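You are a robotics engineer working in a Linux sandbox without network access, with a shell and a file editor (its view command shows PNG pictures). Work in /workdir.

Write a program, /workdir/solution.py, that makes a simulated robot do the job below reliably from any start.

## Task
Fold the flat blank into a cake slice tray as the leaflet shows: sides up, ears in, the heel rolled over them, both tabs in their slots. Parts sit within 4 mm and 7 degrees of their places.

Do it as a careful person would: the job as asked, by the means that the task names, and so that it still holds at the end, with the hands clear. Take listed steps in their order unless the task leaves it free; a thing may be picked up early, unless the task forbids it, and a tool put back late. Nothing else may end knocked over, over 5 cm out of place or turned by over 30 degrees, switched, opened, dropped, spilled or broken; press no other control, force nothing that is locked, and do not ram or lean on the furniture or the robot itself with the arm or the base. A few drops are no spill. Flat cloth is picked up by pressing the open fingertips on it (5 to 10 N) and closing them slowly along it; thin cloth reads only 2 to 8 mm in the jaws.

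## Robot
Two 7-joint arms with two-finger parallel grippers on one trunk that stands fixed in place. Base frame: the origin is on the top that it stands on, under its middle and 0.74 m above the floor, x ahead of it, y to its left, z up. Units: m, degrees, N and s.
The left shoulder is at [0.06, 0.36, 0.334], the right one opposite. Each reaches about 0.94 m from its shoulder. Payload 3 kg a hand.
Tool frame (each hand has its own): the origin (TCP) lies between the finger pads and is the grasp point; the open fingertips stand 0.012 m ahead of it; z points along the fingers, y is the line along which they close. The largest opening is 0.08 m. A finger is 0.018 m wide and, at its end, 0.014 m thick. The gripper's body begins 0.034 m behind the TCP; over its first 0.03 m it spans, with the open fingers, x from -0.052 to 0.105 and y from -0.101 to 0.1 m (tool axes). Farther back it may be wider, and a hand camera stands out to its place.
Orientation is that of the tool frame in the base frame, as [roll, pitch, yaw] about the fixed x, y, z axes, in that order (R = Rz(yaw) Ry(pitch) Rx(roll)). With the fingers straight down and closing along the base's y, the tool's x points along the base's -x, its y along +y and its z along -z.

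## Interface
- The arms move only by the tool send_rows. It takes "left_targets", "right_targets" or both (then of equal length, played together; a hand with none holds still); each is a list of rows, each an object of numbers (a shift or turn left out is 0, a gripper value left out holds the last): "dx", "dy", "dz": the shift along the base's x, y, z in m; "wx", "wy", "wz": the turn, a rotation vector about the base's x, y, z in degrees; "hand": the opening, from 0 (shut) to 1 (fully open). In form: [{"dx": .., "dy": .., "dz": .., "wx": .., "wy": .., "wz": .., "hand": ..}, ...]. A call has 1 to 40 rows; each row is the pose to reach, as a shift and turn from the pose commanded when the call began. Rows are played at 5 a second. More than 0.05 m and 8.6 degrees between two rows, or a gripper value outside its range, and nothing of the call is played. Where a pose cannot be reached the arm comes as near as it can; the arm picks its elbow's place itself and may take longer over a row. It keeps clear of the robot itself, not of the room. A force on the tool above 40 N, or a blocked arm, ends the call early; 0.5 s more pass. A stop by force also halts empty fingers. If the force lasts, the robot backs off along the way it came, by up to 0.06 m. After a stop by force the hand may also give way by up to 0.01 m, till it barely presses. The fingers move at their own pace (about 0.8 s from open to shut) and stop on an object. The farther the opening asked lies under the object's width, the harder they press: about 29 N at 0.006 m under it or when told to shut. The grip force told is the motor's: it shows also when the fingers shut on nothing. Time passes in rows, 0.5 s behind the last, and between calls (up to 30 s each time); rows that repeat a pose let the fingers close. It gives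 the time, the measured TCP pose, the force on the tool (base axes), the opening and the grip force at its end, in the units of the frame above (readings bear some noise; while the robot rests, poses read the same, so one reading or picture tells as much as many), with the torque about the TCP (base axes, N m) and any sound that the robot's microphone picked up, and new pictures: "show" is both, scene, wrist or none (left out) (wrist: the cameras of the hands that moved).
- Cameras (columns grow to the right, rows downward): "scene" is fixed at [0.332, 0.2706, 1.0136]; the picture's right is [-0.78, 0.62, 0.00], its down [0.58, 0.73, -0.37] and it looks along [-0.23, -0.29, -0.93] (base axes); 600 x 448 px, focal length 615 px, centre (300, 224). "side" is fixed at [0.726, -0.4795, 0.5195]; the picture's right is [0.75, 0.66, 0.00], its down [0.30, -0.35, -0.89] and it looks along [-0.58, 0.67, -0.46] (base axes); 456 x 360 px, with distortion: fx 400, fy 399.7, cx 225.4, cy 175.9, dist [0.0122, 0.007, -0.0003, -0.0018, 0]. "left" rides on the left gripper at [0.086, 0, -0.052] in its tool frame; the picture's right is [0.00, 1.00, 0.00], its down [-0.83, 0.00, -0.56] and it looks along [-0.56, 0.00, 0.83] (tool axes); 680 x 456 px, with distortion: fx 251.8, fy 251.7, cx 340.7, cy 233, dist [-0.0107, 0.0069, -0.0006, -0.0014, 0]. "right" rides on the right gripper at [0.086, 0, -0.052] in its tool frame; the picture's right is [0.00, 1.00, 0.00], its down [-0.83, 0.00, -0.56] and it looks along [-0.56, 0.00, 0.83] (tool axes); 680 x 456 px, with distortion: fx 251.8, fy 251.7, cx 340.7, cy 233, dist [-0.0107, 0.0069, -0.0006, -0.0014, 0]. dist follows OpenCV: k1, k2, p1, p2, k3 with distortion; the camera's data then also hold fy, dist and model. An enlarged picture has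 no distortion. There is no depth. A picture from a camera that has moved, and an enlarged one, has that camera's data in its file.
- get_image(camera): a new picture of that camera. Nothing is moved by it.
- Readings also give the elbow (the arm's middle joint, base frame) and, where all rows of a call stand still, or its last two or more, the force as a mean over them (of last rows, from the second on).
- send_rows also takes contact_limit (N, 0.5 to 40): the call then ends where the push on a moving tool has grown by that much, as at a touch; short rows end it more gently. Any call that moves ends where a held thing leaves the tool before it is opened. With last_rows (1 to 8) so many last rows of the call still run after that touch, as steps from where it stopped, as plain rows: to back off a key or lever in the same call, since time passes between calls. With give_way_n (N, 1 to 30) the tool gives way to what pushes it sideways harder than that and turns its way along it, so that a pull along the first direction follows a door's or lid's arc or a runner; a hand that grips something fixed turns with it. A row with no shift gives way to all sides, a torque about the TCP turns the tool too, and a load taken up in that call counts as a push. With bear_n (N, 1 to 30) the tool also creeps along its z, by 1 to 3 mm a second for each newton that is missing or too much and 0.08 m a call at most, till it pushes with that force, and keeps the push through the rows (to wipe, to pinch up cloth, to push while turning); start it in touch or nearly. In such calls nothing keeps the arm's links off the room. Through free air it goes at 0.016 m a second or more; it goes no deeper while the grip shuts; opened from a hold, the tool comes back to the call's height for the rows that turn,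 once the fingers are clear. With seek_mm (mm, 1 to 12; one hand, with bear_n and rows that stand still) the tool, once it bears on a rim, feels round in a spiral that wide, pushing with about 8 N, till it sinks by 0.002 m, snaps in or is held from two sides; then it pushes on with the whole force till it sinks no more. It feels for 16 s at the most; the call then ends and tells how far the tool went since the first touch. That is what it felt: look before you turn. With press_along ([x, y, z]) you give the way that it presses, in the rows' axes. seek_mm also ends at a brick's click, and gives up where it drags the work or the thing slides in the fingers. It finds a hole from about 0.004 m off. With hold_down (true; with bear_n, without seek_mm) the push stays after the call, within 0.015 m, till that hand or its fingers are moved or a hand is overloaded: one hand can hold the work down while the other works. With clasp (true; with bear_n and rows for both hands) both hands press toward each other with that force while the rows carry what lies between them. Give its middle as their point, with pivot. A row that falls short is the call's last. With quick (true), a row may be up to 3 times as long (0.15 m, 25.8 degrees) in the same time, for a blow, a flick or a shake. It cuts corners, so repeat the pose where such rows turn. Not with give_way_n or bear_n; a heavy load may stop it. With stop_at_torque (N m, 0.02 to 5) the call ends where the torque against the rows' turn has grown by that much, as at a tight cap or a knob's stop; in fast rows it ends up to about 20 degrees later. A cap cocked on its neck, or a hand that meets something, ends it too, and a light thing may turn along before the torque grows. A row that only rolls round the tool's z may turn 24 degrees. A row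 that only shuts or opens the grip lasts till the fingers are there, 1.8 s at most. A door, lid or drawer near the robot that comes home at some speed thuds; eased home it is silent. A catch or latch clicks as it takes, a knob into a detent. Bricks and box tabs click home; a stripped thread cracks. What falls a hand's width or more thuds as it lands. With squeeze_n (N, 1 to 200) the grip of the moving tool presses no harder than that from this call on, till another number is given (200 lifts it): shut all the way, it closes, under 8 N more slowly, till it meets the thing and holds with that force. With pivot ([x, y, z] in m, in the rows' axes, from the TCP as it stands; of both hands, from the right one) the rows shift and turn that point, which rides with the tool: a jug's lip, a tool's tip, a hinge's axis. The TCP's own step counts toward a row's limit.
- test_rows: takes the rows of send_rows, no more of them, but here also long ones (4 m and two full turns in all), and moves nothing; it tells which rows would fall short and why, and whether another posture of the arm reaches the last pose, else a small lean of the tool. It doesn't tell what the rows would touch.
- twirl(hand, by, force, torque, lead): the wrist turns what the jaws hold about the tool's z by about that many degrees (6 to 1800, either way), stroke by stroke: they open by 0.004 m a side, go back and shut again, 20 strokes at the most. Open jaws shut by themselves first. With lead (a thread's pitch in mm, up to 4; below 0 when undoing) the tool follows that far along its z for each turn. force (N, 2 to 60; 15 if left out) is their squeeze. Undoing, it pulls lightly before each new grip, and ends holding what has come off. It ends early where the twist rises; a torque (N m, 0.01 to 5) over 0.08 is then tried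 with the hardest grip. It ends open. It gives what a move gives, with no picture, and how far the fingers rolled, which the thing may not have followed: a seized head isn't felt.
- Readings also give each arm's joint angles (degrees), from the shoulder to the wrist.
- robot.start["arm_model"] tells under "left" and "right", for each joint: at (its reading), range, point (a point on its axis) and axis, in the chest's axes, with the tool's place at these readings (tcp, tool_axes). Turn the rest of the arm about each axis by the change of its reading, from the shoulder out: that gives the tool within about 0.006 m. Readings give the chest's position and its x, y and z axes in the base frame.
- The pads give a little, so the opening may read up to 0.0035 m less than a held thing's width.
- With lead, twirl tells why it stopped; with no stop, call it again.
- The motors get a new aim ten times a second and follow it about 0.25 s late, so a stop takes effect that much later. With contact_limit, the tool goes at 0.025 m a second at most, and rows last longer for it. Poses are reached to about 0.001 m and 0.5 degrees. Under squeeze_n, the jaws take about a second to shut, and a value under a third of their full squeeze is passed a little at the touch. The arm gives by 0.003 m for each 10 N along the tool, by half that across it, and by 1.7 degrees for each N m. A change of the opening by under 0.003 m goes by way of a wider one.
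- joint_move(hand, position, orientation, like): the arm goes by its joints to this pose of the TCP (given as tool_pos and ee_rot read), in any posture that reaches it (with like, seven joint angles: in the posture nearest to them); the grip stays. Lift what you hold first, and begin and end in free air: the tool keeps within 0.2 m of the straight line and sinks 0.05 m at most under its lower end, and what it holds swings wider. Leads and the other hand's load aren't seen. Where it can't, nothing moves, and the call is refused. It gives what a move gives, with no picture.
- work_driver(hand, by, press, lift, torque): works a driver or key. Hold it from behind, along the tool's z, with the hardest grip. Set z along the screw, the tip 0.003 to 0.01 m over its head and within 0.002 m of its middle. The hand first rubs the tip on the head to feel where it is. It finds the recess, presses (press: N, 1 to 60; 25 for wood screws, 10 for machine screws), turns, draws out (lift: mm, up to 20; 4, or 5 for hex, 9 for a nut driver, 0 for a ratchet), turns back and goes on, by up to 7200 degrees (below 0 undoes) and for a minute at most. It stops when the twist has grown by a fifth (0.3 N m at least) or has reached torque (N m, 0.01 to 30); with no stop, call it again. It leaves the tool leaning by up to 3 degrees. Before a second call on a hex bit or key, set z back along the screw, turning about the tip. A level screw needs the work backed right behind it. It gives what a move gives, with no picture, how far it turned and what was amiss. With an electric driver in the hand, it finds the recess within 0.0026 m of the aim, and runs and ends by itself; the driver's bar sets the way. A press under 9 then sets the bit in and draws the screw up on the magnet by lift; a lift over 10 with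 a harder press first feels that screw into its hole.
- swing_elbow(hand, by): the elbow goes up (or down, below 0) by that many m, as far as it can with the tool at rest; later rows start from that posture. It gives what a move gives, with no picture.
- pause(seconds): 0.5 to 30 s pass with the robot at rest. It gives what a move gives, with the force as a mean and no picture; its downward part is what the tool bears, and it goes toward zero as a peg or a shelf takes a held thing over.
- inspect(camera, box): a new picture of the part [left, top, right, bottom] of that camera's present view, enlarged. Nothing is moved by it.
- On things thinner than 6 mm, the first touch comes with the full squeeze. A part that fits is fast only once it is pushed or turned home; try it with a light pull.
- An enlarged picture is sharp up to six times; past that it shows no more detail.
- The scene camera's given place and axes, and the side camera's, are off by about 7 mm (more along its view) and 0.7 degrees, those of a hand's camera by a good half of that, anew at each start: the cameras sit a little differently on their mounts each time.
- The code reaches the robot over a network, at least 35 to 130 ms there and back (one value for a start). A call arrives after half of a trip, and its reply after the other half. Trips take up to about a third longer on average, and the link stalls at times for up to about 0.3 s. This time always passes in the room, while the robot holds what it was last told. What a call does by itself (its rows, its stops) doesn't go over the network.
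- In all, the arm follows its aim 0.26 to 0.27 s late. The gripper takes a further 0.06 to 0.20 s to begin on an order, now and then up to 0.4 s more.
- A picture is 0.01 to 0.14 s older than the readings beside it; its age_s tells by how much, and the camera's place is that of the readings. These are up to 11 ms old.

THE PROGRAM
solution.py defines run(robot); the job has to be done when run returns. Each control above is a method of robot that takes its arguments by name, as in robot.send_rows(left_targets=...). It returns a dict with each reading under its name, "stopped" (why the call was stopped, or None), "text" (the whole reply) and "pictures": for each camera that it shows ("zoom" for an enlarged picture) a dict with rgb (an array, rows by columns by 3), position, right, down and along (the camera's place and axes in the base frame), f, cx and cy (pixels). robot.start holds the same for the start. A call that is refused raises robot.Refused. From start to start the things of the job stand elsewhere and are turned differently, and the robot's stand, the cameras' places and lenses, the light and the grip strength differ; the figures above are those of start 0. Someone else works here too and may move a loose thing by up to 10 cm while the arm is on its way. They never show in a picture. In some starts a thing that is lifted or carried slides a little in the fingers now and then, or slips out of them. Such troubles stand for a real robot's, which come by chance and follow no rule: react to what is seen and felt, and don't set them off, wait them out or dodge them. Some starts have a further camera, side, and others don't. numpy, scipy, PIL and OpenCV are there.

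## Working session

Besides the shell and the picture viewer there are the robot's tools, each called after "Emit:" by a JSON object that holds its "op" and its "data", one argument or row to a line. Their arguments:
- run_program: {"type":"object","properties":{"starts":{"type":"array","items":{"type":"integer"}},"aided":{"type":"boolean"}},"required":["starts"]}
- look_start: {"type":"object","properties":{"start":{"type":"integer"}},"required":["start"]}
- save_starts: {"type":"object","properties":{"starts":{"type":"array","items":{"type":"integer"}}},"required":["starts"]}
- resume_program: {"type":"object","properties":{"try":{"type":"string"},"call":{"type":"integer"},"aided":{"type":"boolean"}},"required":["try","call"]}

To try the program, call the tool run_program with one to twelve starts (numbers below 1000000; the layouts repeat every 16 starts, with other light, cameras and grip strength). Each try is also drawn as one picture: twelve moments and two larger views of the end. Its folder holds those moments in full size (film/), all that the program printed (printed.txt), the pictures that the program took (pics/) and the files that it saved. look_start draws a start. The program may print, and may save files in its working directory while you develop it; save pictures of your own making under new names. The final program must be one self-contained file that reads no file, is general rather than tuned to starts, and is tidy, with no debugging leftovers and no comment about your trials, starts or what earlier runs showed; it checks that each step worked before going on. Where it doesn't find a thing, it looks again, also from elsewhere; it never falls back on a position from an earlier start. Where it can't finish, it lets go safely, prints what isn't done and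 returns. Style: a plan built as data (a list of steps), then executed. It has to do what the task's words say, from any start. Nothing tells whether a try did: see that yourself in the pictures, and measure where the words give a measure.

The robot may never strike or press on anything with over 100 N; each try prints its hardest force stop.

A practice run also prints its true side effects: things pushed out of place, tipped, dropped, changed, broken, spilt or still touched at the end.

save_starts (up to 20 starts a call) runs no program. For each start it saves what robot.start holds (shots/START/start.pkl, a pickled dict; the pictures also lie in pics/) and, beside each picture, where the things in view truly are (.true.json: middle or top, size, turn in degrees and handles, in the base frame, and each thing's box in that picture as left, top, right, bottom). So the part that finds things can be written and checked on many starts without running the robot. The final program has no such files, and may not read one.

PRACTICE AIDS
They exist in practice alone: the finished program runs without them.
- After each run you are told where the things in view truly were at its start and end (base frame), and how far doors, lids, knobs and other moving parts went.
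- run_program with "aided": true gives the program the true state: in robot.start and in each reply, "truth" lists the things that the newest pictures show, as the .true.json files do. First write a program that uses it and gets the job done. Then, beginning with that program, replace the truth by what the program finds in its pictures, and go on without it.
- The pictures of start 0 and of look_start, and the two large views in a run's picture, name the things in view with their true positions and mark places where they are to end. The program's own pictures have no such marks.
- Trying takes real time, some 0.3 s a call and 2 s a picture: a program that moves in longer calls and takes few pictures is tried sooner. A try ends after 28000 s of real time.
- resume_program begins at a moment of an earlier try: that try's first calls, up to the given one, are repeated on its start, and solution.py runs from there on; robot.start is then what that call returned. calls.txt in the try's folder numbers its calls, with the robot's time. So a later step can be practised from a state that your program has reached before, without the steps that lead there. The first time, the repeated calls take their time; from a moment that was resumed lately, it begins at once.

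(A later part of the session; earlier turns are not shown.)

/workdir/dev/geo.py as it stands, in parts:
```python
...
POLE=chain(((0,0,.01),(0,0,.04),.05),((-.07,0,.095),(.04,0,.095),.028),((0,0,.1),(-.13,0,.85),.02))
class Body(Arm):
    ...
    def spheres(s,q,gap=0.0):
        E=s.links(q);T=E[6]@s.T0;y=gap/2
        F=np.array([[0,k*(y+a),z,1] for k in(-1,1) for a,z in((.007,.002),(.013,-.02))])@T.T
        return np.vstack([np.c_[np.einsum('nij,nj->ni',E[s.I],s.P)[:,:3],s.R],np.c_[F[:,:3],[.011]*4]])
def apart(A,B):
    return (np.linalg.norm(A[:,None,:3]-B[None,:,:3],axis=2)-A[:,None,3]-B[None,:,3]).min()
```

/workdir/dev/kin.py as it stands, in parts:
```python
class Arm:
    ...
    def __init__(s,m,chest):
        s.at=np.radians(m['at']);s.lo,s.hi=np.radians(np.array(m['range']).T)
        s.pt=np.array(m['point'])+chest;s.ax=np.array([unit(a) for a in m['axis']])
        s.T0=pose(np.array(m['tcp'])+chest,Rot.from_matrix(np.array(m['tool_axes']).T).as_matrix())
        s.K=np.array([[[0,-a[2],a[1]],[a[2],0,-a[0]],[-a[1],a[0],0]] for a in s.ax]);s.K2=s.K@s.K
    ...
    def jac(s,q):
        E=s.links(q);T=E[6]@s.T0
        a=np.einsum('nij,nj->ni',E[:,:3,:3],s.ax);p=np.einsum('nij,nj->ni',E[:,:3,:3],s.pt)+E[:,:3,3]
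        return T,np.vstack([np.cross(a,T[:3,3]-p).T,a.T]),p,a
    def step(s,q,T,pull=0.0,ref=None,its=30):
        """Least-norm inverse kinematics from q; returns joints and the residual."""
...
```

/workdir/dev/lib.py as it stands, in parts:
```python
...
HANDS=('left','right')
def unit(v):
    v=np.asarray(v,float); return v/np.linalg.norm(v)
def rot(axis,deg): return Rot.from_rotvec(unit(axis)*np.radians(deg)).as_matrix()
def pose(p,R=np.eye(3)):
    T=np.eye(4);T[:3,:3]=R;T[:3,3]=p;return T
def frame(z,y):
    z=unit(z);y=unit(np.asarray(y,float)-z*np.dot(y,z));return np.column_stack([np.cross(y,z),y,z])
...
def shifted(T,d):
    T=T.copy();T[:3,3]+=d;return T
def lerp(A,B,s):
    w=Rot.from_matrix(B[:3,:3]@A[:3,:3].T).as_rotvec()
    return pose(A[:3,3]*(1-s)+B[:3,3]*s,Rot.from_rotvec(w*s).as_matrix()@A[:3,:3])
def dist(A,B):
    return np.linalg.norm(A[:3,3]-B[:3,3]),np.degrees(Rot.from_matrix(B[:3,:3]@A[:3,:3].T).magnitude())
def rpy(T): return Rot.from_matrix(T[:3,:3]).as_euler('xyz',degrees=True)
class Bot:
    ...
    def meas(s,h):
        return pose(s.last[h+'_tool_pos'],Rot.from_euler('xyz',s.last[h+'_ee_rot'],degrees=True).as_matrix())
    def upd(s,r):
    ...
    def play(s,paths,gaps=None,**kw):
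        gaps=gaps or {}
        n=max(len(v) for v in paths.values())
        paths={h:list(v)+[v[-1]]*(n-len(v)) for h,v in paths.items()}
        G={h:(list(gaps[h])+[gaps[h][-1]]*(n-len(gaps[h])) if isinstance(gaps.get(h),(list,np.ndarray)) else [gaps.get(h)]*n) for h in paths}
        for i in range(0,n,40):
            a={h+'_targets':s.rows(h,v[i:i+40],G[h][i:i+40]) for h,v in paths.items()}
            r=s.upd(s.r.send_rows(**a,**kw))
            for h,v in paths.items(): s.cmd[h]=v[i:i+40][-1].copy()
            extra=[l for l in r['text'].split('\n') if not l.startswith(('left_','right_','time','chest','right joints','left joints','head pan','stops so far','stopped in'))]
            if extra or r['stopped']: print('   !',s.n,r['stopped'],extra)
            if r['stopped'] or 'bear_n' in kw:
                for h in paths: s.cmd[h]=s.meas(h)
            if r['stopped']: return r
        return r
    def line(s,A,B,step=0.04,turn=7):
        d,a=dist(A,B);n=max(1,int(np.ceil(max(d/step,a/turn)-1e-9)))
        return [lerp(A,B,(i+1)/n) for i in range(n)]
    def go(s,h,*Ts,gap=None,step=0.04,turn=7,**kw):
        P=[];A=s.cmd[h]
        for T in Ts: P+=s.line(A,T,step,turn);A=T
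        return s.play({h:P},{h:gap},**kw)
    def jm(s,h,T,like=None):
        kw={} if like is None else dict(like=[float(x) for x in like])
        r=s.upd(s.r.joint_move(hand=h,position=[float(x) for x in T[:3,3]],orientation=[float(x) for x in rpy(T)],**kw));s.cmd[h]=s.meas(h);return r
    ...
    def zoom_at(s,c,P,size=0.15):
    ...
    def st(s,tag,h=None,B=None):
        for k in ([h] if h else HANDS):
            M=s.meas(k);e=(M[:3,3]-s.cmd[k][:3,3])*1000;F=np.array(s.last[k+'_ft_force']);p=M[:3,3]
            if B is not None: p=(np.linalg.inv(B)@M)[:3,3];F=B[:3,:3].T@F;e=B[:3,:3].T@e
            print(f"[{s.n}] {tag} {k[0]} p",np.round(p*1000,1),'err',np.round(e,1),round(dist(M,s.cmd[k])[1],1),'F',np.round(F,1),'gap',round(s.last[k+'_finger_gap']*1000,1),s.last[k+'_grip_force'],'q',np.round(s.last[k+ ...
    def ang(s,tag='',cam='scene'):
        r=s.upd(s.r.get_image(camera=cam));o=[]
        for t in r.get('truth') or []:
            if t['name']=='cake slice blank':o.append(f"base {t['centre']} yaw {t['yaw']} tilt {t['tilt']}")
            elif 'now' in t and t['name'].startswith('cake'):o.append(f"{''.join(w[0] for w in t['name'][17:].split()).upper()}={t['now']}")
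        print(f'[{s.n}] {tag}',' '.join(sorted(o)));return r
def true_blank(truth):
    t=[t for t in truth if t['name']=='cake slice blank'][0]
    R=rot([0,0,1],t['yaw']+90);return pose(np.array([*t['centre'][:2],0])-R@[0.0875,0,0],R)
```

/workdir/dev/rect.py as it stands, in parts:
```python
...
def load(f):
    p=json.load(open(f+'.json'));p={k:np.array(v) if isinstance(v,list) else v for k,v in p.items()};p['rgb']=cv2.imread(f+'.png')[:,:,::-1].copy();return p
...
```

View /workdir/start0/pics/000_scene.png

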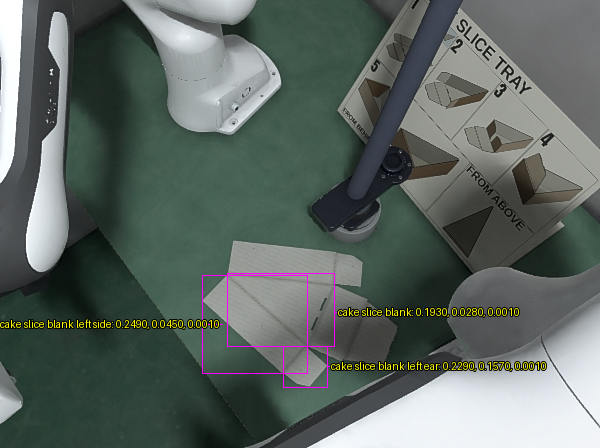

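```bash
cd /workdir; ls view; ls runs/*/pics | head -100; cat shots/1/pics/000_scene.true.json | head -150
```

```text
a.png
all_scene.png
all_side.png
b.png
runs/002_start14/pics:
000_left.json
000_left.png
000_right.json
000_right.png
000_scene.json
000_scene.png
000_side.json
000_side.png
001_zoom.json
001_zoom.png
002_zoom.json
002_zoom.png
003_zoom.json
003_zoom.png
004_zoom.json
004_zoom.png
005_zoom.json
005_zoom.png
006_zoom.json
006_zoom.png

runs/003_start10/pics:
000_left.json
000_left.png
000_right.json
000_right.png
000_scene.json
000_scene.png
000_side.json
000_side.png
003_right.json
003_right.png
004_zoom.json
004_zoom.png
005_zoom.json
005_zoom.png
006_zoom.json
006_zoom.png
007_zoom.json
007_zoom.png
008_zoom.json
008_zoom.png
009_zoom.json
009_zoom.png
011_zoom.json
011_zoom.png
012_zoom.json
012_zoom.png
013_zoom.json
013_zoom.png

runs/004_start10/pics:
000_left.json
000_left.png
000_right.json
000_right.png
000_scene.json
000_scene.png
000_side.json
000_side.png
005_zoom.json
005_zoom.png
008_zoom.json
008_zoom.png
010_right.json
010_right.png
012_right.json
012_right.png
014_right.json
014_right.png
016_right.json
016_right.png
019_right.json
019_right.png
020_zoom.json
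020_zoom.png
022_right.json
022_right.png
024_right.json
024_right.png

runs/005_start10/pics:
000_left.json
000_left.png
000_right.json
000_right.png
000_scene.json
000_scene.png
000_side.json
000_side.png
006_zoom.json
006_zoom.png
008_right.json
008_right.png
011_right.json
011_right.png
013_right.json
013_right.png
015_right.json
{"time_s": 0.0, "things": [{"name": "cake slice blank", "centre": [0.17, -0.008, 0.001], "size": [0.112, 0.175, 0.002], "yaw": 9.0, "tilt": 0, "foot_top_z": [0.0, 0.002], "box": [247, 215, 314, 327]}, {"name": "leaflet", "centre": [0.437, 0.021, 0.133], "size": [0.42, 0.193, 0.265], "yaw": -75.0, "tilt": 0, "foot_top_z": [0.0, 0.265], "box": [0, 15, 198, 359]}, {"name": "cake slice blank right ear", "centre": [0.275, -0.091, 0.001], "handles": [[0.278, -0.107, 0.001]], "moves": "turns", "axis": [-0.9, -0.44, 0.0], "pivot": [0.266, -0.07, 0.001], "now": -0.0, "shut_open": [107.0, 0.0], "box": [213, 188, 248, 216]}, {"name": "cake slice blank right side", "centre": [0.226, 0.011, 0.001], "moves": "turns", "axis": [0.44, -0.9, 0.0], "pivot": [0.199, -0.002, 0.001], "now": -0.0, "shut_open": [90.0, 0.0], "box": [210, 216, 249, 327]}]}
```

```bash
cd /workdir; python3 dev/m.py 002 3 640 zoom
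```

```text
/workdir/runs/002_start14 ['001_zoom.png', '002_zoom.png', '003_zoom.png', '004_zoom.png', '005_zoom.png', '006_zoom.png']
```

View /workdir/view/a.png

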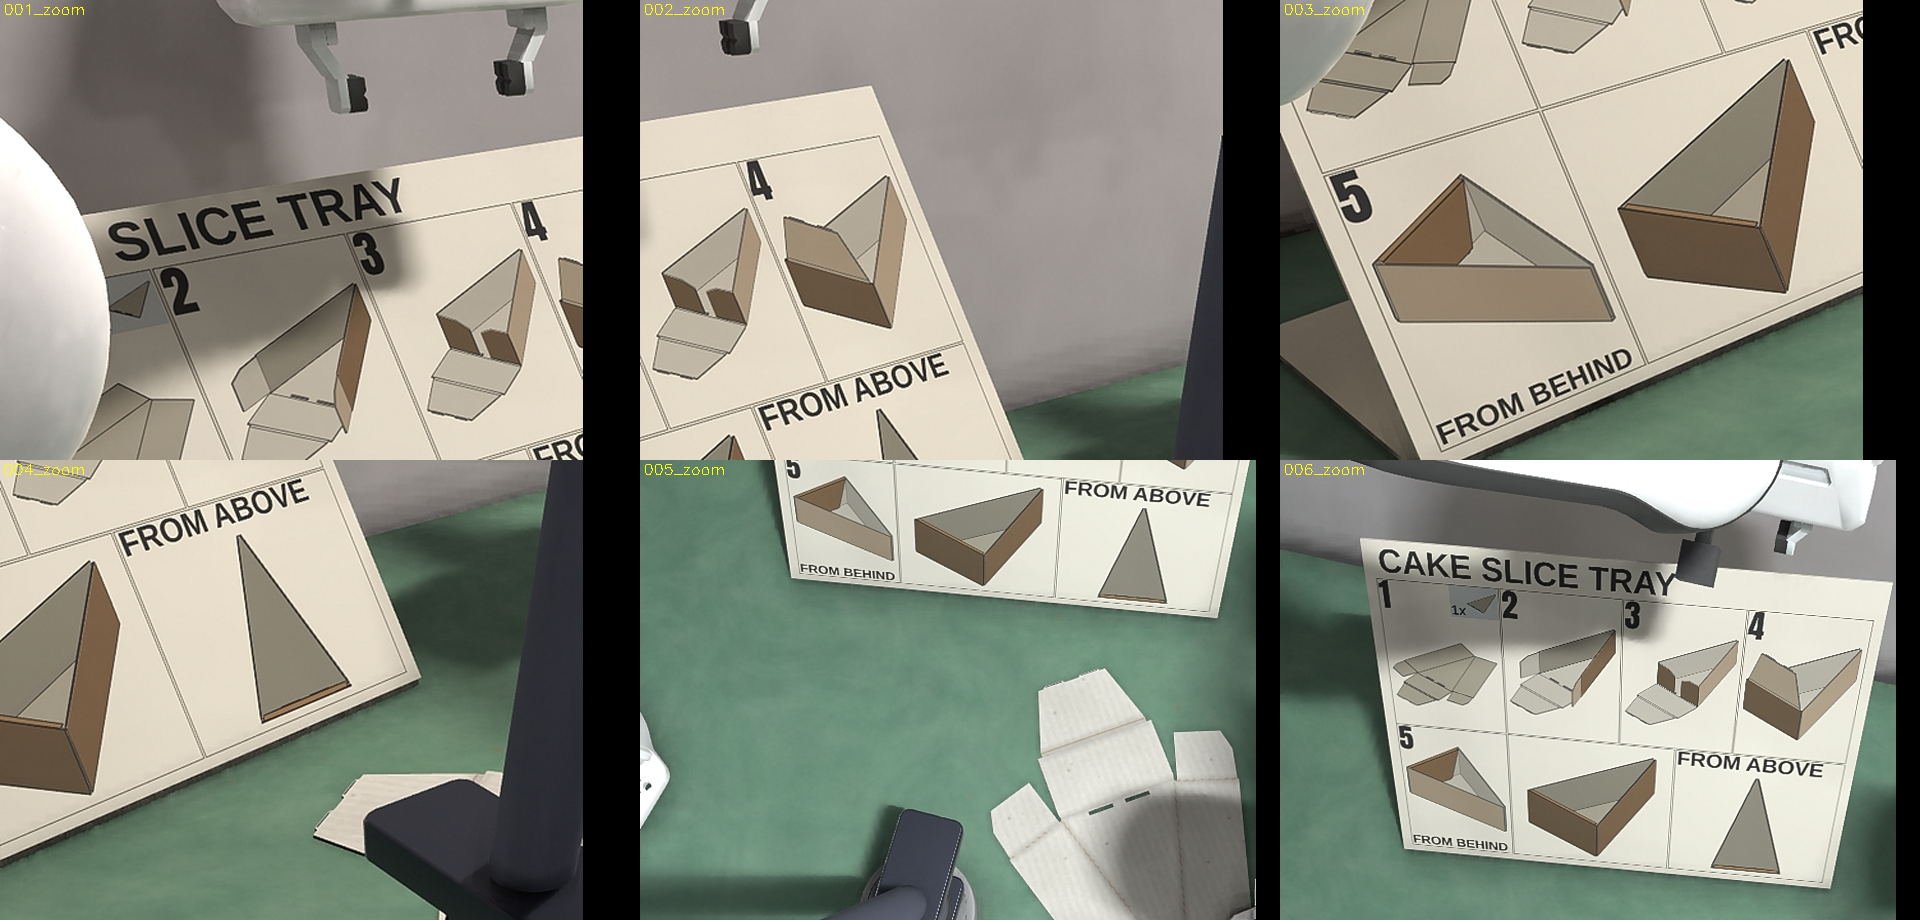

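```bash
cd /workdir; cat > dev/base.py <<'E'
exec(open('/workdir/dev/lib.py').read());exec(open('/workdir/dev/kin.py').read());exec(open('/workdir/dev/geo.py').read())
import pickle,json,time
def start(n): return pickle.load(open(f'/workdir/shots/{n}/start.pkl','rb'))
def bodies(S): return {h:Body(S['arm_model'][h],np.array(S['chest position']),-1 if h=='left' else 1) for h in HANDS}
E
sed -i 's/^POLE=.*/POLE=chain(((0,0,.01),(0,0,.04),.05),((-.07,0,.1),(.05,0,.1),.03),((0,0,.1),(-.18,0,.85),.022),((-.12,0,.88),(-.08,0,.88),.06))/' dev/geo.py
cat > /tmp/reach.py <<'E'
exec(open('/workdir/dev/base.py').read())
S=start(6);A=bodies(S)
for h in HANDS: print(h,np.degrees(A[h].lo),np.degrees(A[h].hi))
rng=np.random.default_rng(0)
def sols(a,T,n=60):
    out=[]
    for i in range(n):
        q=a.lo+(a.hi-a.lo)*rng.uniform(.1,.9,7);q,e=a.step(q,T,its=60)
        if e>1e-3: continue
        # climb margin in the null space
        for k in range(40):
            C,J,_,_=a.jac(q);nv=np.linalg.svd(J)[2][-1]
            f=lambda q:(1/np.maximum(np.minimum(q-a.lo,a.hi-q),1e-3)**2).sum()
            c=min([q,q+.05*nv,q-.05*nv],key=f)
            if c is q:break
            q,e=a.step(c,T)
        if e<1e-3: out.append((np.degrees(np.minimum(q-a.lo,a.hi-q)).min(),q))
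    out.sort(key=lambda x:-x[0]);res=[]
    for m,q in out:
        if all(np.abs(q-r[1]).max()>.4 for r in res):res.append((m,q))
    return res
a=A['right']
for x,y in ((.2,-.05),(.2,-.14),(.2,-.2),(.25,-.2),(.15,-.14),(.15,-.2)):
  for cam in (1,-1):
    T=pose([x,y,.012],frame([0,0,-1],[0,-cam,0]))
    print(x,y,'cam',T[:3,0].round(),'d',round(np.hypot(x-.06,y+.36),3))
    for m,q in sols(a,T,25)[:3]:
        s=a.spheres(q);el=a.jac(q)[2][3]
        print('   ',round(m,1),np.degrees(q).round(),'elbow',el.round(2),'pole',round(apart(s,POLE),3),'stand',round(apart(s[len(s)//2:],a.stand),3),'minz',round((s[:-40,2]-s[:-40,3]).min(),2))
E
time python3 /tmp/reach.py
```

```text
left [-164.  -99. -164.    6. -164.  -33. -209.] [164.  99. 164. 174. 164. 179. 119.]
right [-164.  -99. -164.    6. -164.  -33. -209.] [164.  99. 164. 174. 164. 179. 119.]
0.2 -0.05 cam [1. 0. 0.] d 0.34
    20.5 [ -7.  38.  53. 153. -88.  30. -53.] elbow [ 0.3  -0.32  0.55] pole 0.071 stand 0.158 minz 0.1
    20.5 [ -32.  -48.  120.  153.   93.   40. -175.] elbow [-0.13 -0.16  0.51] pole -0.008 stand 0.158 minz 0.1
    19.5 [ 113.   25.  -31.  155.   76.   13. -171.] elbow [ 0.02 -0.16  0.59] pole 0.052 stand 0.158 minz 0.1
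0.2 -0.05 cam [-1.  0.  0.] d 0.34
    20.5 [-33. -46. 121. 153.  92.  39.   5.] elbow [-0.12 -0.16  0.52] pole -0.006 stand 0.158 minz 0.1
    19.8 [118.  27. -35. 154.  78.  15.   8.] elbow [ 0.01 -0.16  0.58] pole 0.031 stand 0.158 minz 0.1
    13.6 [ 57.  20.  -0. 160. -37.  -0.  94.] elbow [ 0.16 -0.21  0.6 ] pole 0.031 stand 0.158 minz 0.1
0.2 -0.14 cam [1. 0. 0.] d 0.261
    17.5 [ 56.  24.  11. 149. 146.  -8.  99.] elbow [ 0.16 -0.18  0.59] pole 0.107 stand 0.09 minz 0.1
    10.7 [ 130.   29.  -47.  163.  101.   21. -194.] elbow [-0.03 -0.17  0.58] pole 0.062 stand 0.09 minz 0.1
    10.0 [ -39.  -36.  125.  164.  102.   29. -192.] elbow [-0.07 -0.17  0.56] pole 0.038 stand 0.09 minz 0.1
0.2 -0.14 cam [-1.  0.  0.] d 0.261
    23.0 [  59.   24.  -13.  151. -137.   -8. -176.] elbow [ 0.18 -0.2   0.59] pole 0.104 stand 0.09 minz 0.1
    21.0 [ 57.  23.  15. 153. 129.  -7. -59.] elbow [ 0.15 -0.18  0.59] pole 0.091 stand 0.09 minz 0.1
    14.1 [ 75.  20.   1. 160. 104.  -0. -28.] elbow [ 0.11 -0.18  0.6 ] pole 0.082 stand 0.09 minz 0.1
0.2 -0.2 cam [1. 0. 0.] d 0.213
    16.0 [ 59.  21.   3. 158. 146.  -2.  96.] elbow [ 0.15 -0.2   0.6 ] pole 0.136 stand 0.057 minz 0.1
    8.6 [   2.   20.   22.  165. -119.    8.  -38.] elbow [ 0.24 -0.32  0.6 ] pole 0.137 stand 0.057 minz 0.1
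0.2 -0.2 cam [-1.  0.  0.] d 0.213
    15.4 [  37.   20.   -2.  159. -143.   -1. -182.] elbow [ 0.21 -0.25  0.6 ] pole 0.137 stand 0.057 minz 0.1
    14.7 [ 63.  20.   1. 159. 140.  -1. -76.] elbow [ 0.14 -0.19  0.6 ] pole 0.129 stand 0.057 minz 0.1
    8.6 [ 95.  20. -22. 165. 119.   8. -45.] elbow [ 0.07 -0.18  0.6 ] pole 0.119 stand 0.057 minz 0.1
0.25 -0.2 cam [1. 0. 0.] d 0.248
    21.3 [ 42.  23.  10. 153. 140.  -6.  91.] elbow [ 0.2  -0.22  0.59] pole 0.177 stand 0.101 minz 0.1
    11.1 [  -6.   21.   24.  163. -105.    9.  -59.] elbow [ 0.25 -0.35  0.6 ] pole 0.178 stand 0.101 minz 0.1
    8.9 [ 142.  -31. -130.  165. -104.   24.  -68.] elbow [ 0.26 -0.44  0.58] pole 0.178 stand 0.101 minz 0.1
0.25 -0.2 cam [-1.  0.  0.] d 0.248
    21.0 [  39.   23.  -10.  152. -143.   -6. -187.] elbow [ 0.22 -0.25  0.59] pole 0.178 stand 0.089 minz 0.1
    9.9 [-76. -25. 141. 164. 104.  16. -36.] elbow [ 0.06 -0.16  0.59] pole 0.109 stand 0.089 minz 0.1
    9.6 [110.  27. -43. 164. 104.  19. -35.] elbow [ 0.05 -0.16  0.59] pole 0.095 stand 0.089 minz 0.1
0.15 -0.14 cam [1. 0. 0.] d 0.238
    17.3 [  60.   21.   -7.  157. -131.   -3.    4.] elbow [ 0.17 -0.2   0.6 ] pole 0.062 stand 0.058 minz 0.1
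    9.7 [ 122.   22.  -30.  164.  108.   11. -194.] elbow [-0.   -0.18  0.6 ] pole 0.05 stand 0.058 minz 0.1
    8.8 [ -46.  -25.  141.  165.  107.   16. -190.] elbow [-0.03 -0.19  0.59] pole 0.039 stand 0.058 minz 0.1
0.15 -0.14 cam [-1.  0.  0.] d 0.238
    18.6 [  62.   22.   -8.  155. -137.   -4. -168.] elbow [ 0.16 -0.2   0.6 ] pole 0.062 stand 0.058 minz 0.1
    14.6 [ 84.  20.   2. 159. 121.  -1. -36.] elbow [ 0.08 -0.17  0.6 ] pole 0.061 stand 0.058 minz 0.1
    9.1 [-51. -23. 144. 165. 107.  14. -12.] elbow [-0.02 -0.18  0.6 ] pole 0.043 stand 0.058 minz 0.1
0.15 -0.2 cam [1. 0. 0.] d 0.184
    11.8 [ 77.  19.  -3. 162. 151.   2. 104.] elbow [ 0.1  -0.18  0.6 ] pole 0.101 stand 0.017 minz 0.1
    10.9 [  40.   19.    5.  163. -146.    3.   10.] elbow [ 0.2  -0.24  0.61] pole 0.101 stand 0.017 minz 0.1
    1.9 [-162.  -19. -161.  167. -131.    8.  -13.] elbow [ 0.22 -0.28  0.61] pole 0.101 stand 0.017 minz 0.1
0.15 -0.2 cam [-1.  0.  0.] d 0.184
    11.0 [  41.   19.    4.  163. -147.    2. -169.] elbow [ 0.19 -0.24  0.61] pole 0.101 stand 0.017 minz 0.1
    10.9 [ 81.  19.  -4. 163. 146.   3. -69.] elbow [ 0.09 -0.18  0.61] pole 0.101 stand 0.017 minz 0.1
    1.9 [-162.  -19. -161.  167. -131.    8. -193.] elbow [ 0.22 -0.28  0.61] pole 0.101 stand 0.017 minz 0.1
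real	0m3.219s
user	0m3.181s
sys	0m0.112s
```

```bash
cd /workdir; python3 dev/m.py 011 3 640 zoom 1 3 5; python3 - <<'E'
import json
for n in range(16):
    import glob
    seen={}
    for f in glob.glob(f'/workdir/shots/{n}/pics/*.true.json'):
        for t in json.load(open(f))['things']:
            if not t['name'].startswith('cake slice blank '): seen[(t['name'],tuple(t['centre']))]=t
    print(n,[(t['name'][:8],t['centre'][:2],t.get('yaw')) for t in seen.values() if abs(t['centre'][1])<0.45],len(glob.glob(f'/workdir/shots/{n}/pics/*.png')))
E
```

```text
/workdir/runs/011_start10 ['005_zoom.png', '008_zoom.png', '011_zoom.png']
0 [('cake sli', [0.193, 0.028], -153.0)] 4
1 [('cake sli', [0.17, -0.008], 9.0), ('leaflet', [0.437, 0.021], -75.0)] 4
2 [('cake sli', [0.086, -0.157], -87.0), ('leaflet', [0.376, -0.102], -85.0)] 4
3 [('cake sli', [0.17, -0.032], 68.0), ('leaflet', [0.504, 0.01], -89.0)] 4
4 [('cake sli', [0.187, -0.039], -61.0), ('leaflet', [0.478, -0.11], -87.0)] 4
5 [('cake sli', [0.139, 0.013], 2.0), ('leaflet', [0.41, -0.126], -103.0)] 4
6 [('cake sli', [0.174, 0.033], -9.0), ('leaflet', [0.513, 0.047], -90.0)] 4
7 [('cake sli', [0.293, -0.001], -148.0), ('leaflet', [0.514, -0.135], -88.0)] 4
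8 [('cake sli', [0.183, 0.033], 24.0)] 4
9 [('cake sli', [0.228, -0.094], 35.0), ('leaflet', [0.492, -0.094], -97.0)] 4
10 [('cake sli', [0.233, 0.068], -151.0)] 4
11 [('cake sli', [0.197, 0.027], -52.0), ('leaflet', [0.476, -0.068], -90.0)] 4
12 [('cake sli', [0.219, 0.007], -61.0), ('leaflet', [0.525, -0.005], -90.0)] 4
13 [('cake sli', [0.249, -0.129], 172.0), ('leaflet', [0.484, -0.117], -89.0)] 4
14 [('cake sli', [0.076, -0.194], 124.0), ('leaflet', [0.409, 0.026], -81.0)] 4
15 [('cake sli', [0.191, 0.053], -26.0)] 4
```

View /workdir/view/a.png

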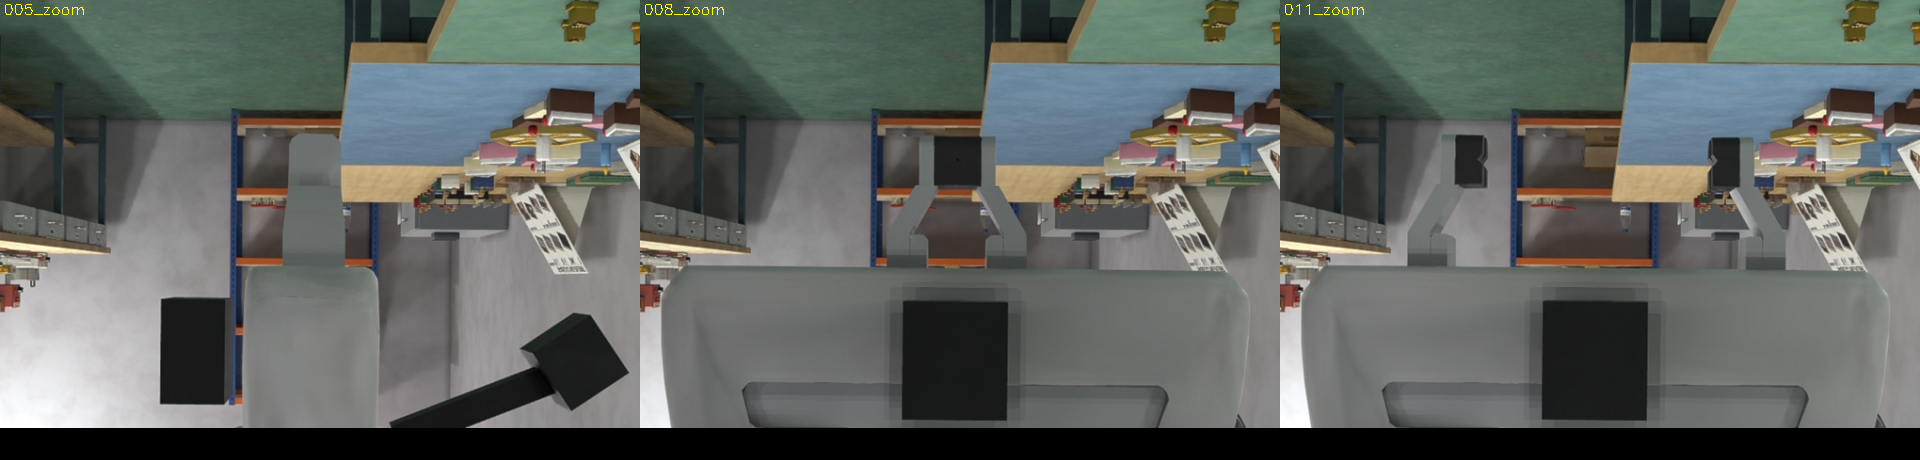

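```bash
cd /workdir; cat > dev/arm.py <<'E'
def chain(*capsules):
    """Spheres (x, y, z, r) along capsules (one end, other end, r)."""
    out = []
    for a, b, r in capsules:
        n = int(np.ceil(np.linalg.norm(np.subtract(b, a)) / (0.8 * r))) + 1
        out += [[*p, r] for p in np.linspace(a, b, n)]
    return np.array(out)


def apart(A, B):
    """Least distance between two sets of spheres, for each leading index."""
    d = np.linalg.norm(A[..., :, None, :3] - B[..., None, :, :3], axis=-1)
    return (d - A[..., :, None, 3] - B[..., None, :, 3]).min(axis=(-1, -2))


HAND = chain(((0, 0, -.15), (0, 0, -.135), .045), ((0, -.07, -.128), (0, .07, -.128), .025),
             ((0, -.082, -.056), (0, .082, -.056), .024), ((0, -.08, -.09), (0, .08, -.09), .025),
             ((-.04, 0, -.06), (-.04, 0, -.072), .021), ((.03, 0, -.094), (.07, 0, -.077), .011),
             ((.089, 0, -.069), (.089, 0, -.069), .02), ((0, -.045, -.01), (0, .045, -.01), .016))
POLE = chain(((0, 0, .01), (0, 0, .04), .05), ((-.07, 0, .1), (.05, 0, .1), .03),
             ((0, 0, .1), (-.18, 0, .85), .022), ((-.12, 0, .88), (-.08, 0, .88), .06))


class Arm:
    """Kinematics and outline of one arm; q is an array (..., 7) of joint angles in radians."""

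    def __init__(self, model, chest, side):
        self.at = np.radians(model['at'])
        self.lo, self.hi = np.radians(np.array(model['range']).T)
        self.points = np.array(model['point']) + chest
        self.axes = np.array([unit(a) for a in model['axis']])
        self.skew = np.cross(np.eye(3), self.axes[:, None])
        self.tool = pose(np.array(model['tcp']) + chest, Rot.from_matrix(np.array(model['tool_axes']).T).as_matrix())
        s, (x, y, _) = side, self.points[0]
        upright = {1: chain(((0, -.065, 0), (0, .065, 0), .06), ((0, 0, 0), (0, 0, .22), .06)),
                   2: chain(((0, 0, .22), (.0825, .03 * s, .316), .06)),
                   3: chain(((.0825, -.06, .316), (.0825, .06, .316), .055), ((.0825, -.03 * s, .316), (0, 0, .42), .056)),
                   4: chain(((0, 0, .42), (0, .01 * s, .48), .056), ((0, .04 * s, .52), (0, .08 * s, .59), .038),
                            ((0, .085 * s, .6), (0, .08 * s, .7), .046)),
                   5: chain(((0, 0, .7), (0, .05 * s, .7), .05), ((0, 0, .7), (-.088, 0, .7), .048),
                            ((-.088, 0, .675), (-.088, 0, .76), .046))}
        zero = self.links(np.zeros(7))
        parts = [(k, np.linalg.inv(zero[k]) @ pose(self.points[0]), S) for k, S in upright.items()] + [(6, self.tool, HAND)]
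        self.link = np.concatenate([[k] * len(S) for k, _, S in parts])
        self.centres = np.vstack([np.c_[S[:, :3], np.ones(len(S))] @ T.T for _, T, S in parts])
        self.radii = np.concatenate([S[:, 3] for _, _, S in parts])
        self.stand = chain(((x - .06, y, .02), (x - .01, y, .02), .095), ((x, y, .08), (x, y, .3), .068))

    def links(self, q):
        d = (q - self.at)[..., None, None]
        R = np.eye(3) + np.sin(d) * self.skew + (1 - np.cos(d)) * (self.skew @ self.skew)
        E = np.zeros(q.shape + (4, 4))
        E[..., :3, :3], E[..., 3, 3] = R, 1
        E[..., :3, 3] = self.points - (R @ self.points[..., None])[..., 0]
        for i in range(1, 7):
            E[..., i, :, :] = E[..., i - 1, :, :] @ E[..., i, :, :]
        return E

    def place(self, q):
        return self.links(q)[..., 6, :, :] @ self.tool

    def solve(self, q, T, rounds=8):
        """The least joint motion from each q to the pose T, as the rows move the arm, and what is left over."""
        for i in range(rounds + 1):
            E = self.links(q)
            C = E[:, 6] @ self.tool
            e = np.c_[T[..., :3, 3] - C[:, :3, 3], Rot.from_matrix(T[..., :3, :3] @ C[:, :3, :3].transpose(0, 2, 1)).as_rotvec()]
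            left = np.linalg.norm(e, axis=1)
            if i == rounds or left.max() < 2e-4:
                return q, left
            a = (E[..., :3, :3] @ self.axes[..., None])[..., 0]
            p = (E[..., :3, :3] @ self.points[..., None])[..., 0] + E[..., :3, 3]
            J = np.concatenate([np.cross(a, C[:, None, :3, 3] - p), a], axis=2)
            d = (J @ np.linalg.solve(J.transpose(0, 2, 1) @ J + 1e-5 * np.eye(6), e[..., None]))[..., 0]
            q = np.clip(q + d * np.minimum(1, 0.4 / (np.abs(d).max(axis=1, keepdims=True) + 1e-9)), self.lo, self.hi)

    def margin(self, q):
        return np.degrees(np.minimum(q - self.lo, self.hi - q).min(axis=-1))

    def spheres(self, q):
        P = (self.links(q)[..., self.link, :3, :] @ self.centres[..., None])[..., 0]
        return np.concatenate([P, np.broadcast_to(self.radii[:, None], P.shape[:-1] + (1,))], axis=-1)

    def postures(self, T, seeds=400):
        """Clearly different postures that reach the pose T."""
        q = self.lo + (self.hi - self.lo) * np.random.default_rng(0).uniform(.05, .95, (seeds, 7))
        q, left = self.solve(q, T, 40)
        found = []
        for p in sorted(q[(left < 1e-3) & (self.margin(q) > 4)], key=lambda p: -self.margin(p)):
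            if all(np.abs(p - other).max() > 0.15 for other in found):
                found.append(p)
        return np.array(found).reshape(-1, 7)

    def follow(self, q, path):
        """Joint angles (start, pose, 7) along a path from each start posture, and each one's least margin in degrees."""
        track, margin = [], self.margin(q)
        for T in path:
            before = q
            q, left = self.solve(q, T)
            smooth = (left < 1e-3) & (np.abs(q - before).max(axis=1) < 0.6)
            margin = np.minimum(margin, np.where(smooth, self.margin(q), -1))
            track.append(q)
        return np.stack(track, axis=1), margin
E
cat > dev/base.py <<'E'
exec(open('/workdir/dev/lib.py').read());exec(open('/workdir/dev/arm.py').read())
import pickle,json,time
def start(n): return pickle.load(open(f'/workdir/shots/{n}/start.pkl','rb'))
def arms(S): return {h:Arm(S['arm_model'][h],np.array(S['chest position']),-1 if h=='left' else 1) for h in HANDS}
def dense(Ts,step=0.03,turn=8):
    P=[Ts[0]]
    for A,B in zip(Ts,Ts[1:]):
        d,a=dist(A,B);n=max(1,int(np.ceil(max(d/step,a/turn))));P+=[lerp(A,B,(i+1)/n) for i in range(n)]
    return P
E
cat > /tmp/st.py <<'E'
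exec(open('/workdir/dev/base.py').read())
S=start(6);A=arms(S)
RT=frame([0,0,-1],[0,-1,0])
def H(u,v,z,s,roll=0): return pose([u,v,z+.012],rot([0,1,0],roll)@frame([0,0,-1],[s,0,0]))
def T(u,v,z,pitch=0,yaw=0): return pose([u,v,z+.012],rot([0,0,1],yaw)@rot([0,1,0],pitch)@RT)
def cand(h,path):
    a=A[h];path=dense(path);q=a.postures(path[0])
    if not len(q): return []
    tr,m=a.follow(q,path);out=[]
    for t,mm in zip(tr,m):
        if mm<5: continue
        s=a.spheres(t);c=min(apart(s,POLE).min(),apart(s[:,a.link>=5],a.stand).min())
        if c>0.01: out.append((mm,c,t))
    return out
def station(x,y,yaw,heel='right',s=1,verbose=True):
    B=pose([x,y,0],rot([0,0,1],yaw));tip='left' if heel=='right' else 'right'
    keysH=[H(.02,0,.1,s),H(.02,0,0,s),H(.02,0,.08,s),H(-.08,.08,.04,s),H(-.02,.02,.04,s),H(-.08,-.08,.04,s),H(-.02,-.02,.04,s),H(-.185,0,.05,s),H(-.185,0,0,s),H(-.14,0,.085,s),H(-.06,0,.1,s),H(0,0,.065,s),H(0.003,0,.016,s)]
    keysT=[T(.21,0,.1),T(.21,0,0),T(.19,0,.055),T(.19,0,.055,0,25),T(.15,0,.016,15)]
    ch=cand(heel,[B@k for k in keysH]);ct=cand(tip,[B@k for k in keysT]);best=[]
    for mh,c1,th in ch:
        sh=A[heel].spheres(th)
        for mt,c2,tt in ct:
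            st=A[tip].spheres(tt);c=min(apart(sh[-6:],st[-1]).min(),apart(sh[4],st[:8]).min(),apart(sh[8:-6:3],st[-1]).min())
            best.append((min(mh,mt,c*1000,c1*600,c2*600),mh,mt,c,c1,c2,th[0],tt[0]))
    best.sort(key=lambda b:-b[0])
    print((x,y,yaw,heel,s),len(ch),len(ct),end=' ')
    for b in best[:1]: print(np.round(b[:6],3),np.degrees(b[6]).round(),np.degrees(b[7]).round(),end='')
    print()
if __name__=='__main__':
  for x in (.18,.21,.25,.29):
    for y in (-.05,0):
        for s in (1,-1): station(x,y,90,'right',s)
E
time python3 /tmp/st.py
```

```text
(0.18, -0.05, 90, 'right', 1) 0 0 
(0.18, -0.05, 90, 'right', -1) 0 0 
(0.18, 0, 90, 'right', 1) 0 0 
(0.18, 0, 90, 'right', -1) 0 0 
(0.21, -0.05, 90, 'right', 1) 0 0 
(0.21, -0.05, 90, 'right', -1) 0 0 
(0.21, 0, 90, 'right', 1) 0 0 
(0.21, 0, 90, 'right', -1) 0 0 
(0.25, -0.05, 90, 'right', 1) 0 0 
(0.25, -0.05, 90, 'right', -1) 0 0 
(0.25, 0, 90, 'right', 1) 0 0 
(0.25, 0, 90, 'right', -1) 0 0 
(0.29, -0.05, 90, 'right', 1) 0 14 
(0.29, -0.05, 90, 'right', -1) 0 14 
(0.29, 0, 90, 'right', 1) 2 0 
(0.29, 0, 90, 'right', -1) 8 0 
real	0m4.205s
user	0m4.101s
sys	0m0.222s
```

```bash
cd /workdir; cat > /tmp/r2.py <<'E'
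exec(open('/workdir/dev/base.py').read())
S=start(6);A=arms(S);a=A['right']
# best joint margin for vertical hand vs distance from shoulder axis and height; lean = wrist toward own base (+)
for lean in (-20,0,10,20):
  print('lean',lean)
  for z in (0,.03,.06,.1):
    row=[]
    for d in (.18,.2,.22,.24,.26,.28,.3,.32,.35):
        best=(-1,0)
        for yaw in (0,90,180,270):
            T=pose([.06+d,-.36,z+.012],rot([0,1,0],-lean)@rot([0,0,1],yaw)@frame([0,0,-1],[0,1,0]))
            q=a.postures(T,150)
            if len(q): best=max(best,(a.margin(q[0]),np.degrees(q[0][4])))
        row.append(f'{best[0]:4.0f}({abs(best[1]):3.0f})')
    print(z,' '.join(row))
E
time python3 /tmp/r2.py
```

```text
lean -20
0   10(154)    8( 90)   11( 89)   14( 90)   17( 89)   20( 86)   24( 83)   27( 80)   32( 75)
0.03    6(154)    5( 89)    9( 90)   12( 88)   15( 86)   19( 82)   22( 80)   25( 77)   30( 73)
0.06   -1(  0)    4( 88)    8( 86)   11( 83)   14( 81)   18( 78)   21( 76)   24( 74)   29( 70)
0.1   -1(  0)   -1(  0)    7( 77)   10( 75)   14( 74)   17( 72)   20( 71)   24( 69)   29( 66)
lean 0
0   11(149)   14(149)   17(146)   20(143)   23(136)   22(127)   19(143)   18( 89)   22( 90)
0.03    9(155)   13(149)   16(145)   19(141)   20(144)   17(146)   15(146)   15( 90)   19( 90)
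0.06    8(156)   11(147)   14(143)   16(142)   14(144)   13(150)   10(144)   13( 90)   18( 90)
0.1    7(147)    8(138)    9(145)    9(155)    8(156)    7(156)    8( 90)   11( 90)   16( 89)
lean 10
0    5(159)    8(156)   11(153)   14(150)   17(147)   20(143)   23(141)   26(137)   30(130)
0.03   -1(  0)    7(156)   10(154)   13(150)   16(148)   19(145)   22(142)   25(138)   26(123)
0.06   -1(  0)    6(158)    9(154)   12(152)   15(149)   18(143)   21(141)   22(133)   19(135)
0.1   -1(  0)    5(155)    8(155)   10(143)   13(138)   15(133)   16(146)   15(148)   13(147)
lean 20
0   -1(  0)   -1(  0)    4(159)    7(156)   10(154)   13(151)   16(148)   19(145)   23(140)
0.03   -1(  0)   -1(  0)   -1(  0)    6(157)    9(154)   12(151)   15(149)   18(145)   23(140)
0.06   -1(  0)   -1(  0)   -1(  0)    6(158)    9(155)   12(151)   15(149)   18(145)   23(141)
0.1   -1(  0)   -1(  0)   -1(  0)    5(154)    8(154)   11(146)   14(145)   18(146)   23(140)
real	0m18.692s
user	0m17.780s
sys	0m0.071s
```

```bash
cd /workdir; sed -i 's/H(-.185,0,.05,s),H(-.185,0,0,s),H(-.14,0,.085,s),H(-.06,0,.1,s)/H(-.15,0,.03,s),H(-.15,0,0,s),H(-.1,0,.08,s),H(-.03,0,.09,s)/; s/T(.21,0,.1)/T(.21,0,.05)/' /tmp/st.py; cat > /tmp/st2.py <<'E'
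__name__='x';exec(open('/tmp/st.py').read())
for x,y,a in ((.25,.02,65),(.25,.05,65),(.27,.04,70),(.29,-.02,90),(.22,.06,50),(.3,0,110),(.3,.02,120)):
    for s in (1,-1): station(x,y,a,'right',s)
E
time python3 /tmp/st2.py
```

```text
(0.25, 0.02, 65, 'right', 1) 0 25 
(0.25, 0.02, 65, 'right', -1) 0 25 
(0.25, 0.05, 65, 'right', 1) 0 16 
(0.25, 0.05, 65, 'right', -1) 9 16 [-1.335 10.572  9.776 -0.001  0.014  0.094] [ -4.  29.  65. 140. -47.  37. -57.] [-86.  77.  77. 164. -99.  74. -37.]
(0.27, 0.04, 70, 'right', 1) 0 17 
(0.27, 0.04, 70, 'right', -1) 17 17 [-1.335 10.817  9.744 -0.001  0.03   0.1  ] [ -7.  29.  65. 140. -48.  37. -64.] [ 109.  -33. -106.  163.  -80.   32.  -33.]
(0.29, -0.02, 90, 'right', 1) 7 21 [-1.337  5.636  7.691 -0.001  0.072  0.083] [112.  10. -51. 151.  18.  24.  44.] [ 111.  -48. -102.  166.  -89.   46.    3.]
(0.29, -0.02, 90, 'right', -1) 11 21 [-1.337  5.116  7.691 -0.001  0.081  0.083] [  11.    8.   44.  151.  -14.   24. -112.] [ 111.  -48. -102.  166.  -89.   46.    3.]
(0.22, 0.06, 50, 'right', 1) 0 35 
(0.22, 0.06, 50, 'right', -1) 0 35 
(0.3, 0, 110, 'right', 1) 27 1 [-20.935   5.016  13.608  -0.021   0.11    0.063] [151. -64. -97. 141. -79.  66.  88.] [  23.   14.   30.  156.  150.  -14. -169.]
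(0.3, 0, 110, 'right', -1) 19 1 [-20.943  14.078  13.608  -0.021   0.118   0.063] [-29.  65.  83. 141. -79.  66. -92.] [  23.   14.   30.  156.  150.  -14. -169.]
(0.3, 0.02, 120, 'right', 1) 25 1 [-28.087  17.644   6.108  -0.028   0.113   0.028] [-25.  60.  81. 139. -76.  62.  78.] [  34.   11.   23.  159.  158.  -11. -161.]
(0.3, 0.02, 120, 'right', -1) 17 1 [-28.092  17.645   6.108  -0.028   0.127   0.028] [ -25.   63.   81.  139.  -77.   64. -101.] [  34.   11.   23.  159.  158.  -11. -161.]
real	0m13.614s
user	0m12.620s
sys	0m0.634s
```

```bash
cd /workdir; cat > dev/mk.sh <<'E'
#!/bin/bash
cd /workdir; cat dev/lib.py dev/arm.py dev/x.py "$@" > solution.py
E
cat > dev/x.py <<'E'
def arms(S): return {h:Arm(S['arm_model'][h],np.array(S['chest position']),-1 if h=='left' else 1) for h in HANDS}
def dense(Ts,step=0.03,turn=8):
    P=[Ts[0]]
    for A,B in zip(Ts,Ts[1:]):
        d,a=dist(A,B);n=max(1,int(np.ceil(max(d/step,a/turn))));P+=[lerp(A,B,(i+1)/n) for i in range(n)]
    return P
TIP=0.0122
def Hp(u,v,z,s=-1,roll=0,yaw=0,pitch=0):
    R=rot([0,0,1],yaw)@rot([1,0,0],pitch)@rot([0,1,0],roll)@frame([0,0,-1],[s,0,0]);return pose(np.array([u,v,z])-R[:,2]*TIP,R)
def Tp(u,v,z,pitch=0,yaw=0,roll=0):
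    R=rot([0,0,1],yaw)@rot([1,0,0],roll)@rot([0,1,0],pitch)@frame([0,0,-1],[0,-1,0]);return pose(np.array([u,v,z])-R[:,2]*TIP,R)
def back(a,q,path):
    tr,m=a.follow(np.radians([q]),dense(path));return np.degrees(tr[0,-1]),m[0]
def blank(b,cam='scene'):
    r=b.ang('',cam);return true_blank(r['truth'])
E
cat > dev/e6.py <<'E'
def run(robot):
    b=Bot(robot);A=arms(robot.start);H,T='right','left'
    B0=true_blank(robot.start['truth']);B=pose([.27,.04,0],rot([0,0,1],70))
    b.play({h:b.line(b.cmd[h],shifted(b.cmd[h],[0,0,.1])) for h in HANDS})
    qT=A[T].solve(np.radians([[109,-33,-106,163,-80,32,-33]]),B@Tp(.21,0,.05),30)[0][0]
    q,m=back(A[T],np.degrees(qT),[B@Tp(.21,0,.05),B@Tp(.28,0,.2)]);print(q.round(),m)
    b.jm(T,B@Tp(.28,0,.2),q);b.st('T')
    qH=A[H].solve(np.radians([[-7,29,65,140,-48,37,-64]]),B@Hp(.02,0,.1),30)[0][0]
    q,m=back(A[H],np.degrees(qH),[B@Hp(.02,0,.1),B@Hp(.06,0,0),B0@Hp(.06,0,0),B0@Hp(.06,0,.2)]);print(q.round(),m)
    b.jm(H,B0@Hp(.06,0,.2),q);b.st('H',H)
    b.go(H,B0@Hp(.06,0,.01));b.go(H,B0@Hp(.06,0,-.001),step=.003);b.st('press',H)
    b.go(H,B@Hp(.06,0,-.001),step=.015,turn=4);b.st('drag',H)
    b.go(H,B@Hp(.06,0,.02),B@Hp(.02,0,.02))
    b.go(T,B@Tp(.215,0,.02));b.st('T',T)
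    B=blank(b,'left');print(B)
    b.zoom_at('left',B@[.1,0,0,1],.3)
E
dev/mk.sh dev/e6.py
cat > dev/dry.py <<'E'
#!/usr/bin/env python3
"""Kinematic dry run of solution.py on a saved start."""
import sys,pickle,json,io,contextlib
exec(open('/workdir/dev/base.py').read())
class Fake:
    class Refused(Exception):pass
    def __init__(s,n):
        s.start=start(n)
        s.start['truth']=json.load(open(f'/workdir/shots/{n}/pics/000_scene.true.json'))['things']
        s.A=arms(s.start)
        s.q={h:s.A[h].at.copy() for h in HANDS};s.cmd={h:s.A[h].place(s.q[h]) for h in HANDS};s.gap={h:.08 for h in HANDS};s.n=0
    def reply(s):
        s.n+=1;r=dict(s.start);r['text']=''
        for h in HANDS:
            T=s.A[h].place(s.q[h]);r[h+'_tool_pos']=list(T[:3,3]);r[h+'_ee_rot']=list(rpy(T));r[h+'_joint angles']=list(np.degrees(s.q[h]));r[h+'_finger_gap']=s.gap[h]
        r['pictures']=dict(r['pictures'],zoom=r['pictures']['scene']);return r
    def joint_move(s,hand,position,orientation,like=None):
        T=pose(position,Rot.from_euler('xyz',orientation,degrees=True).as_matrix())
        q,e=s.A[hand].solve(np.radians([like]) if like else s.q[hand][None],T,40);s.q[hand]=q[0];s.cmd[hand]=T;return s.reply()
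    def send_rows(s,**k):
        for h in HANDS:
            C=s.cmd[h].copy();worst=0;lim=99
            for r in k.get(h+'_targets',[]):
                T=pose(C[:3,3]+[r['dx'],r['dy'],r['dz']],Rot.from_rotvec(np.radians([r['wx'],r['wy'],r['wz']])).as_matrix()@C[:3,:3])
                q,e=s.A[h].solve(s.q[h][None],T,20);s.q[h]=q[0];s.cmd[h]=T;worst=max(worst,e[0])
                lim=min(lim,s.A[h].margin(q[0]))
                if 'hand' in r:s.gap[h]=r['hand']*.08
            if worst>1e-3 or lim<4: print('DRY',s.n+1,h,'err',round(worst,4),'margin',round(lim,1),np.degrees(s.q[h]).round(),file=sys.stderr)
        return s.reply()
    def __getattr__(s,k): return lambda **kw: s.reply()
if __name__=='__main__':
    g={};exec(open('/workdir/solution.py').read(),g)
    f=Fake(int(sys.argv[1]))
    if len(sys.argv)>2: g['run'](f)
    else:
        with contextlib.redirect_stdout(io.StringIO()): g['run'](f)
    print('end',{h:np.degrees(f.q[h]).round() for h in HANDS})
E
python3 dev/dry.py 12 v
```

```text
   ! 1 None ['']
[ 63. -54. -60. 165. -52.  62. -61.] 6.208263989633403
[2] T l p [365.8 303.1 212.2] err [0. 0. 0.] 0.0 F [-0.2  0.1  0.1] gap 80.0 0.1 q [ 63 -54 -60 165 -52  62 -61]
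[2] T r p [ 528.5 -293.1  400.9] err [ 0.5 -0.1 -0. ] 0.0 F [ 1.3 -0.4 -0.2] gap 80.0 0.0 q [  4 -15   4 125   1  70   7]
[-58.  30. 124. 156. -35.  47. -24.] 14.770366014054636
[3] H r p [195.   -6.3 212.2] err [0. 0. 0.] 0.0 F [ 1.3 -0.4 -0.2] gap 80.0 0.0 q [-58  30 124 156 -35  47 -24]
   ! 4 None ['']
   ! 5 None ['']
[5] press r p [194.9  -6.4  11.2] err [-0. -0. -0.] 0.0 F [ 1.3 -0.4 -0.2] gap 80.0 0.0 q [ 32  26  25 151 -62  12  -4]
   ! 6 None ['']
[6] drag r p [290.5  96.4  11.2] err [-0.  0. -0.] 0.0 F [ 1.3 -0.4 -0.2] gap 80.0 0.0 q [ 20  41  37 128 -55  29 -59]
   ! 7 None ['']
   ! 8 None ['']
[8] T l p [343.5 242.   32.2] err [-0. -0.  0.] 0.0 F [-0.2  0.1  0.1] gap 80.0 0.1 q [ 130  -26 -128  161  -83   20  -28]
[9]  base [0.219, 0.007, 0.001] yaw -61.0 tilt 0
[[ 0.8746 -0.4848  0.      0.1425]
 [ 0.4848  0.8746  0.     -0.0354]
 [ 0.      0.      1.      0.    ]
 [ 0.      0.      0.      1.    ]]
end {'left': array([ 130.,  -26., -128.,  161.,  -83.,   20.,  -28.]), 'right': array([ 15.,  34.,  40., 137., -54.,  26., -59.])}
```

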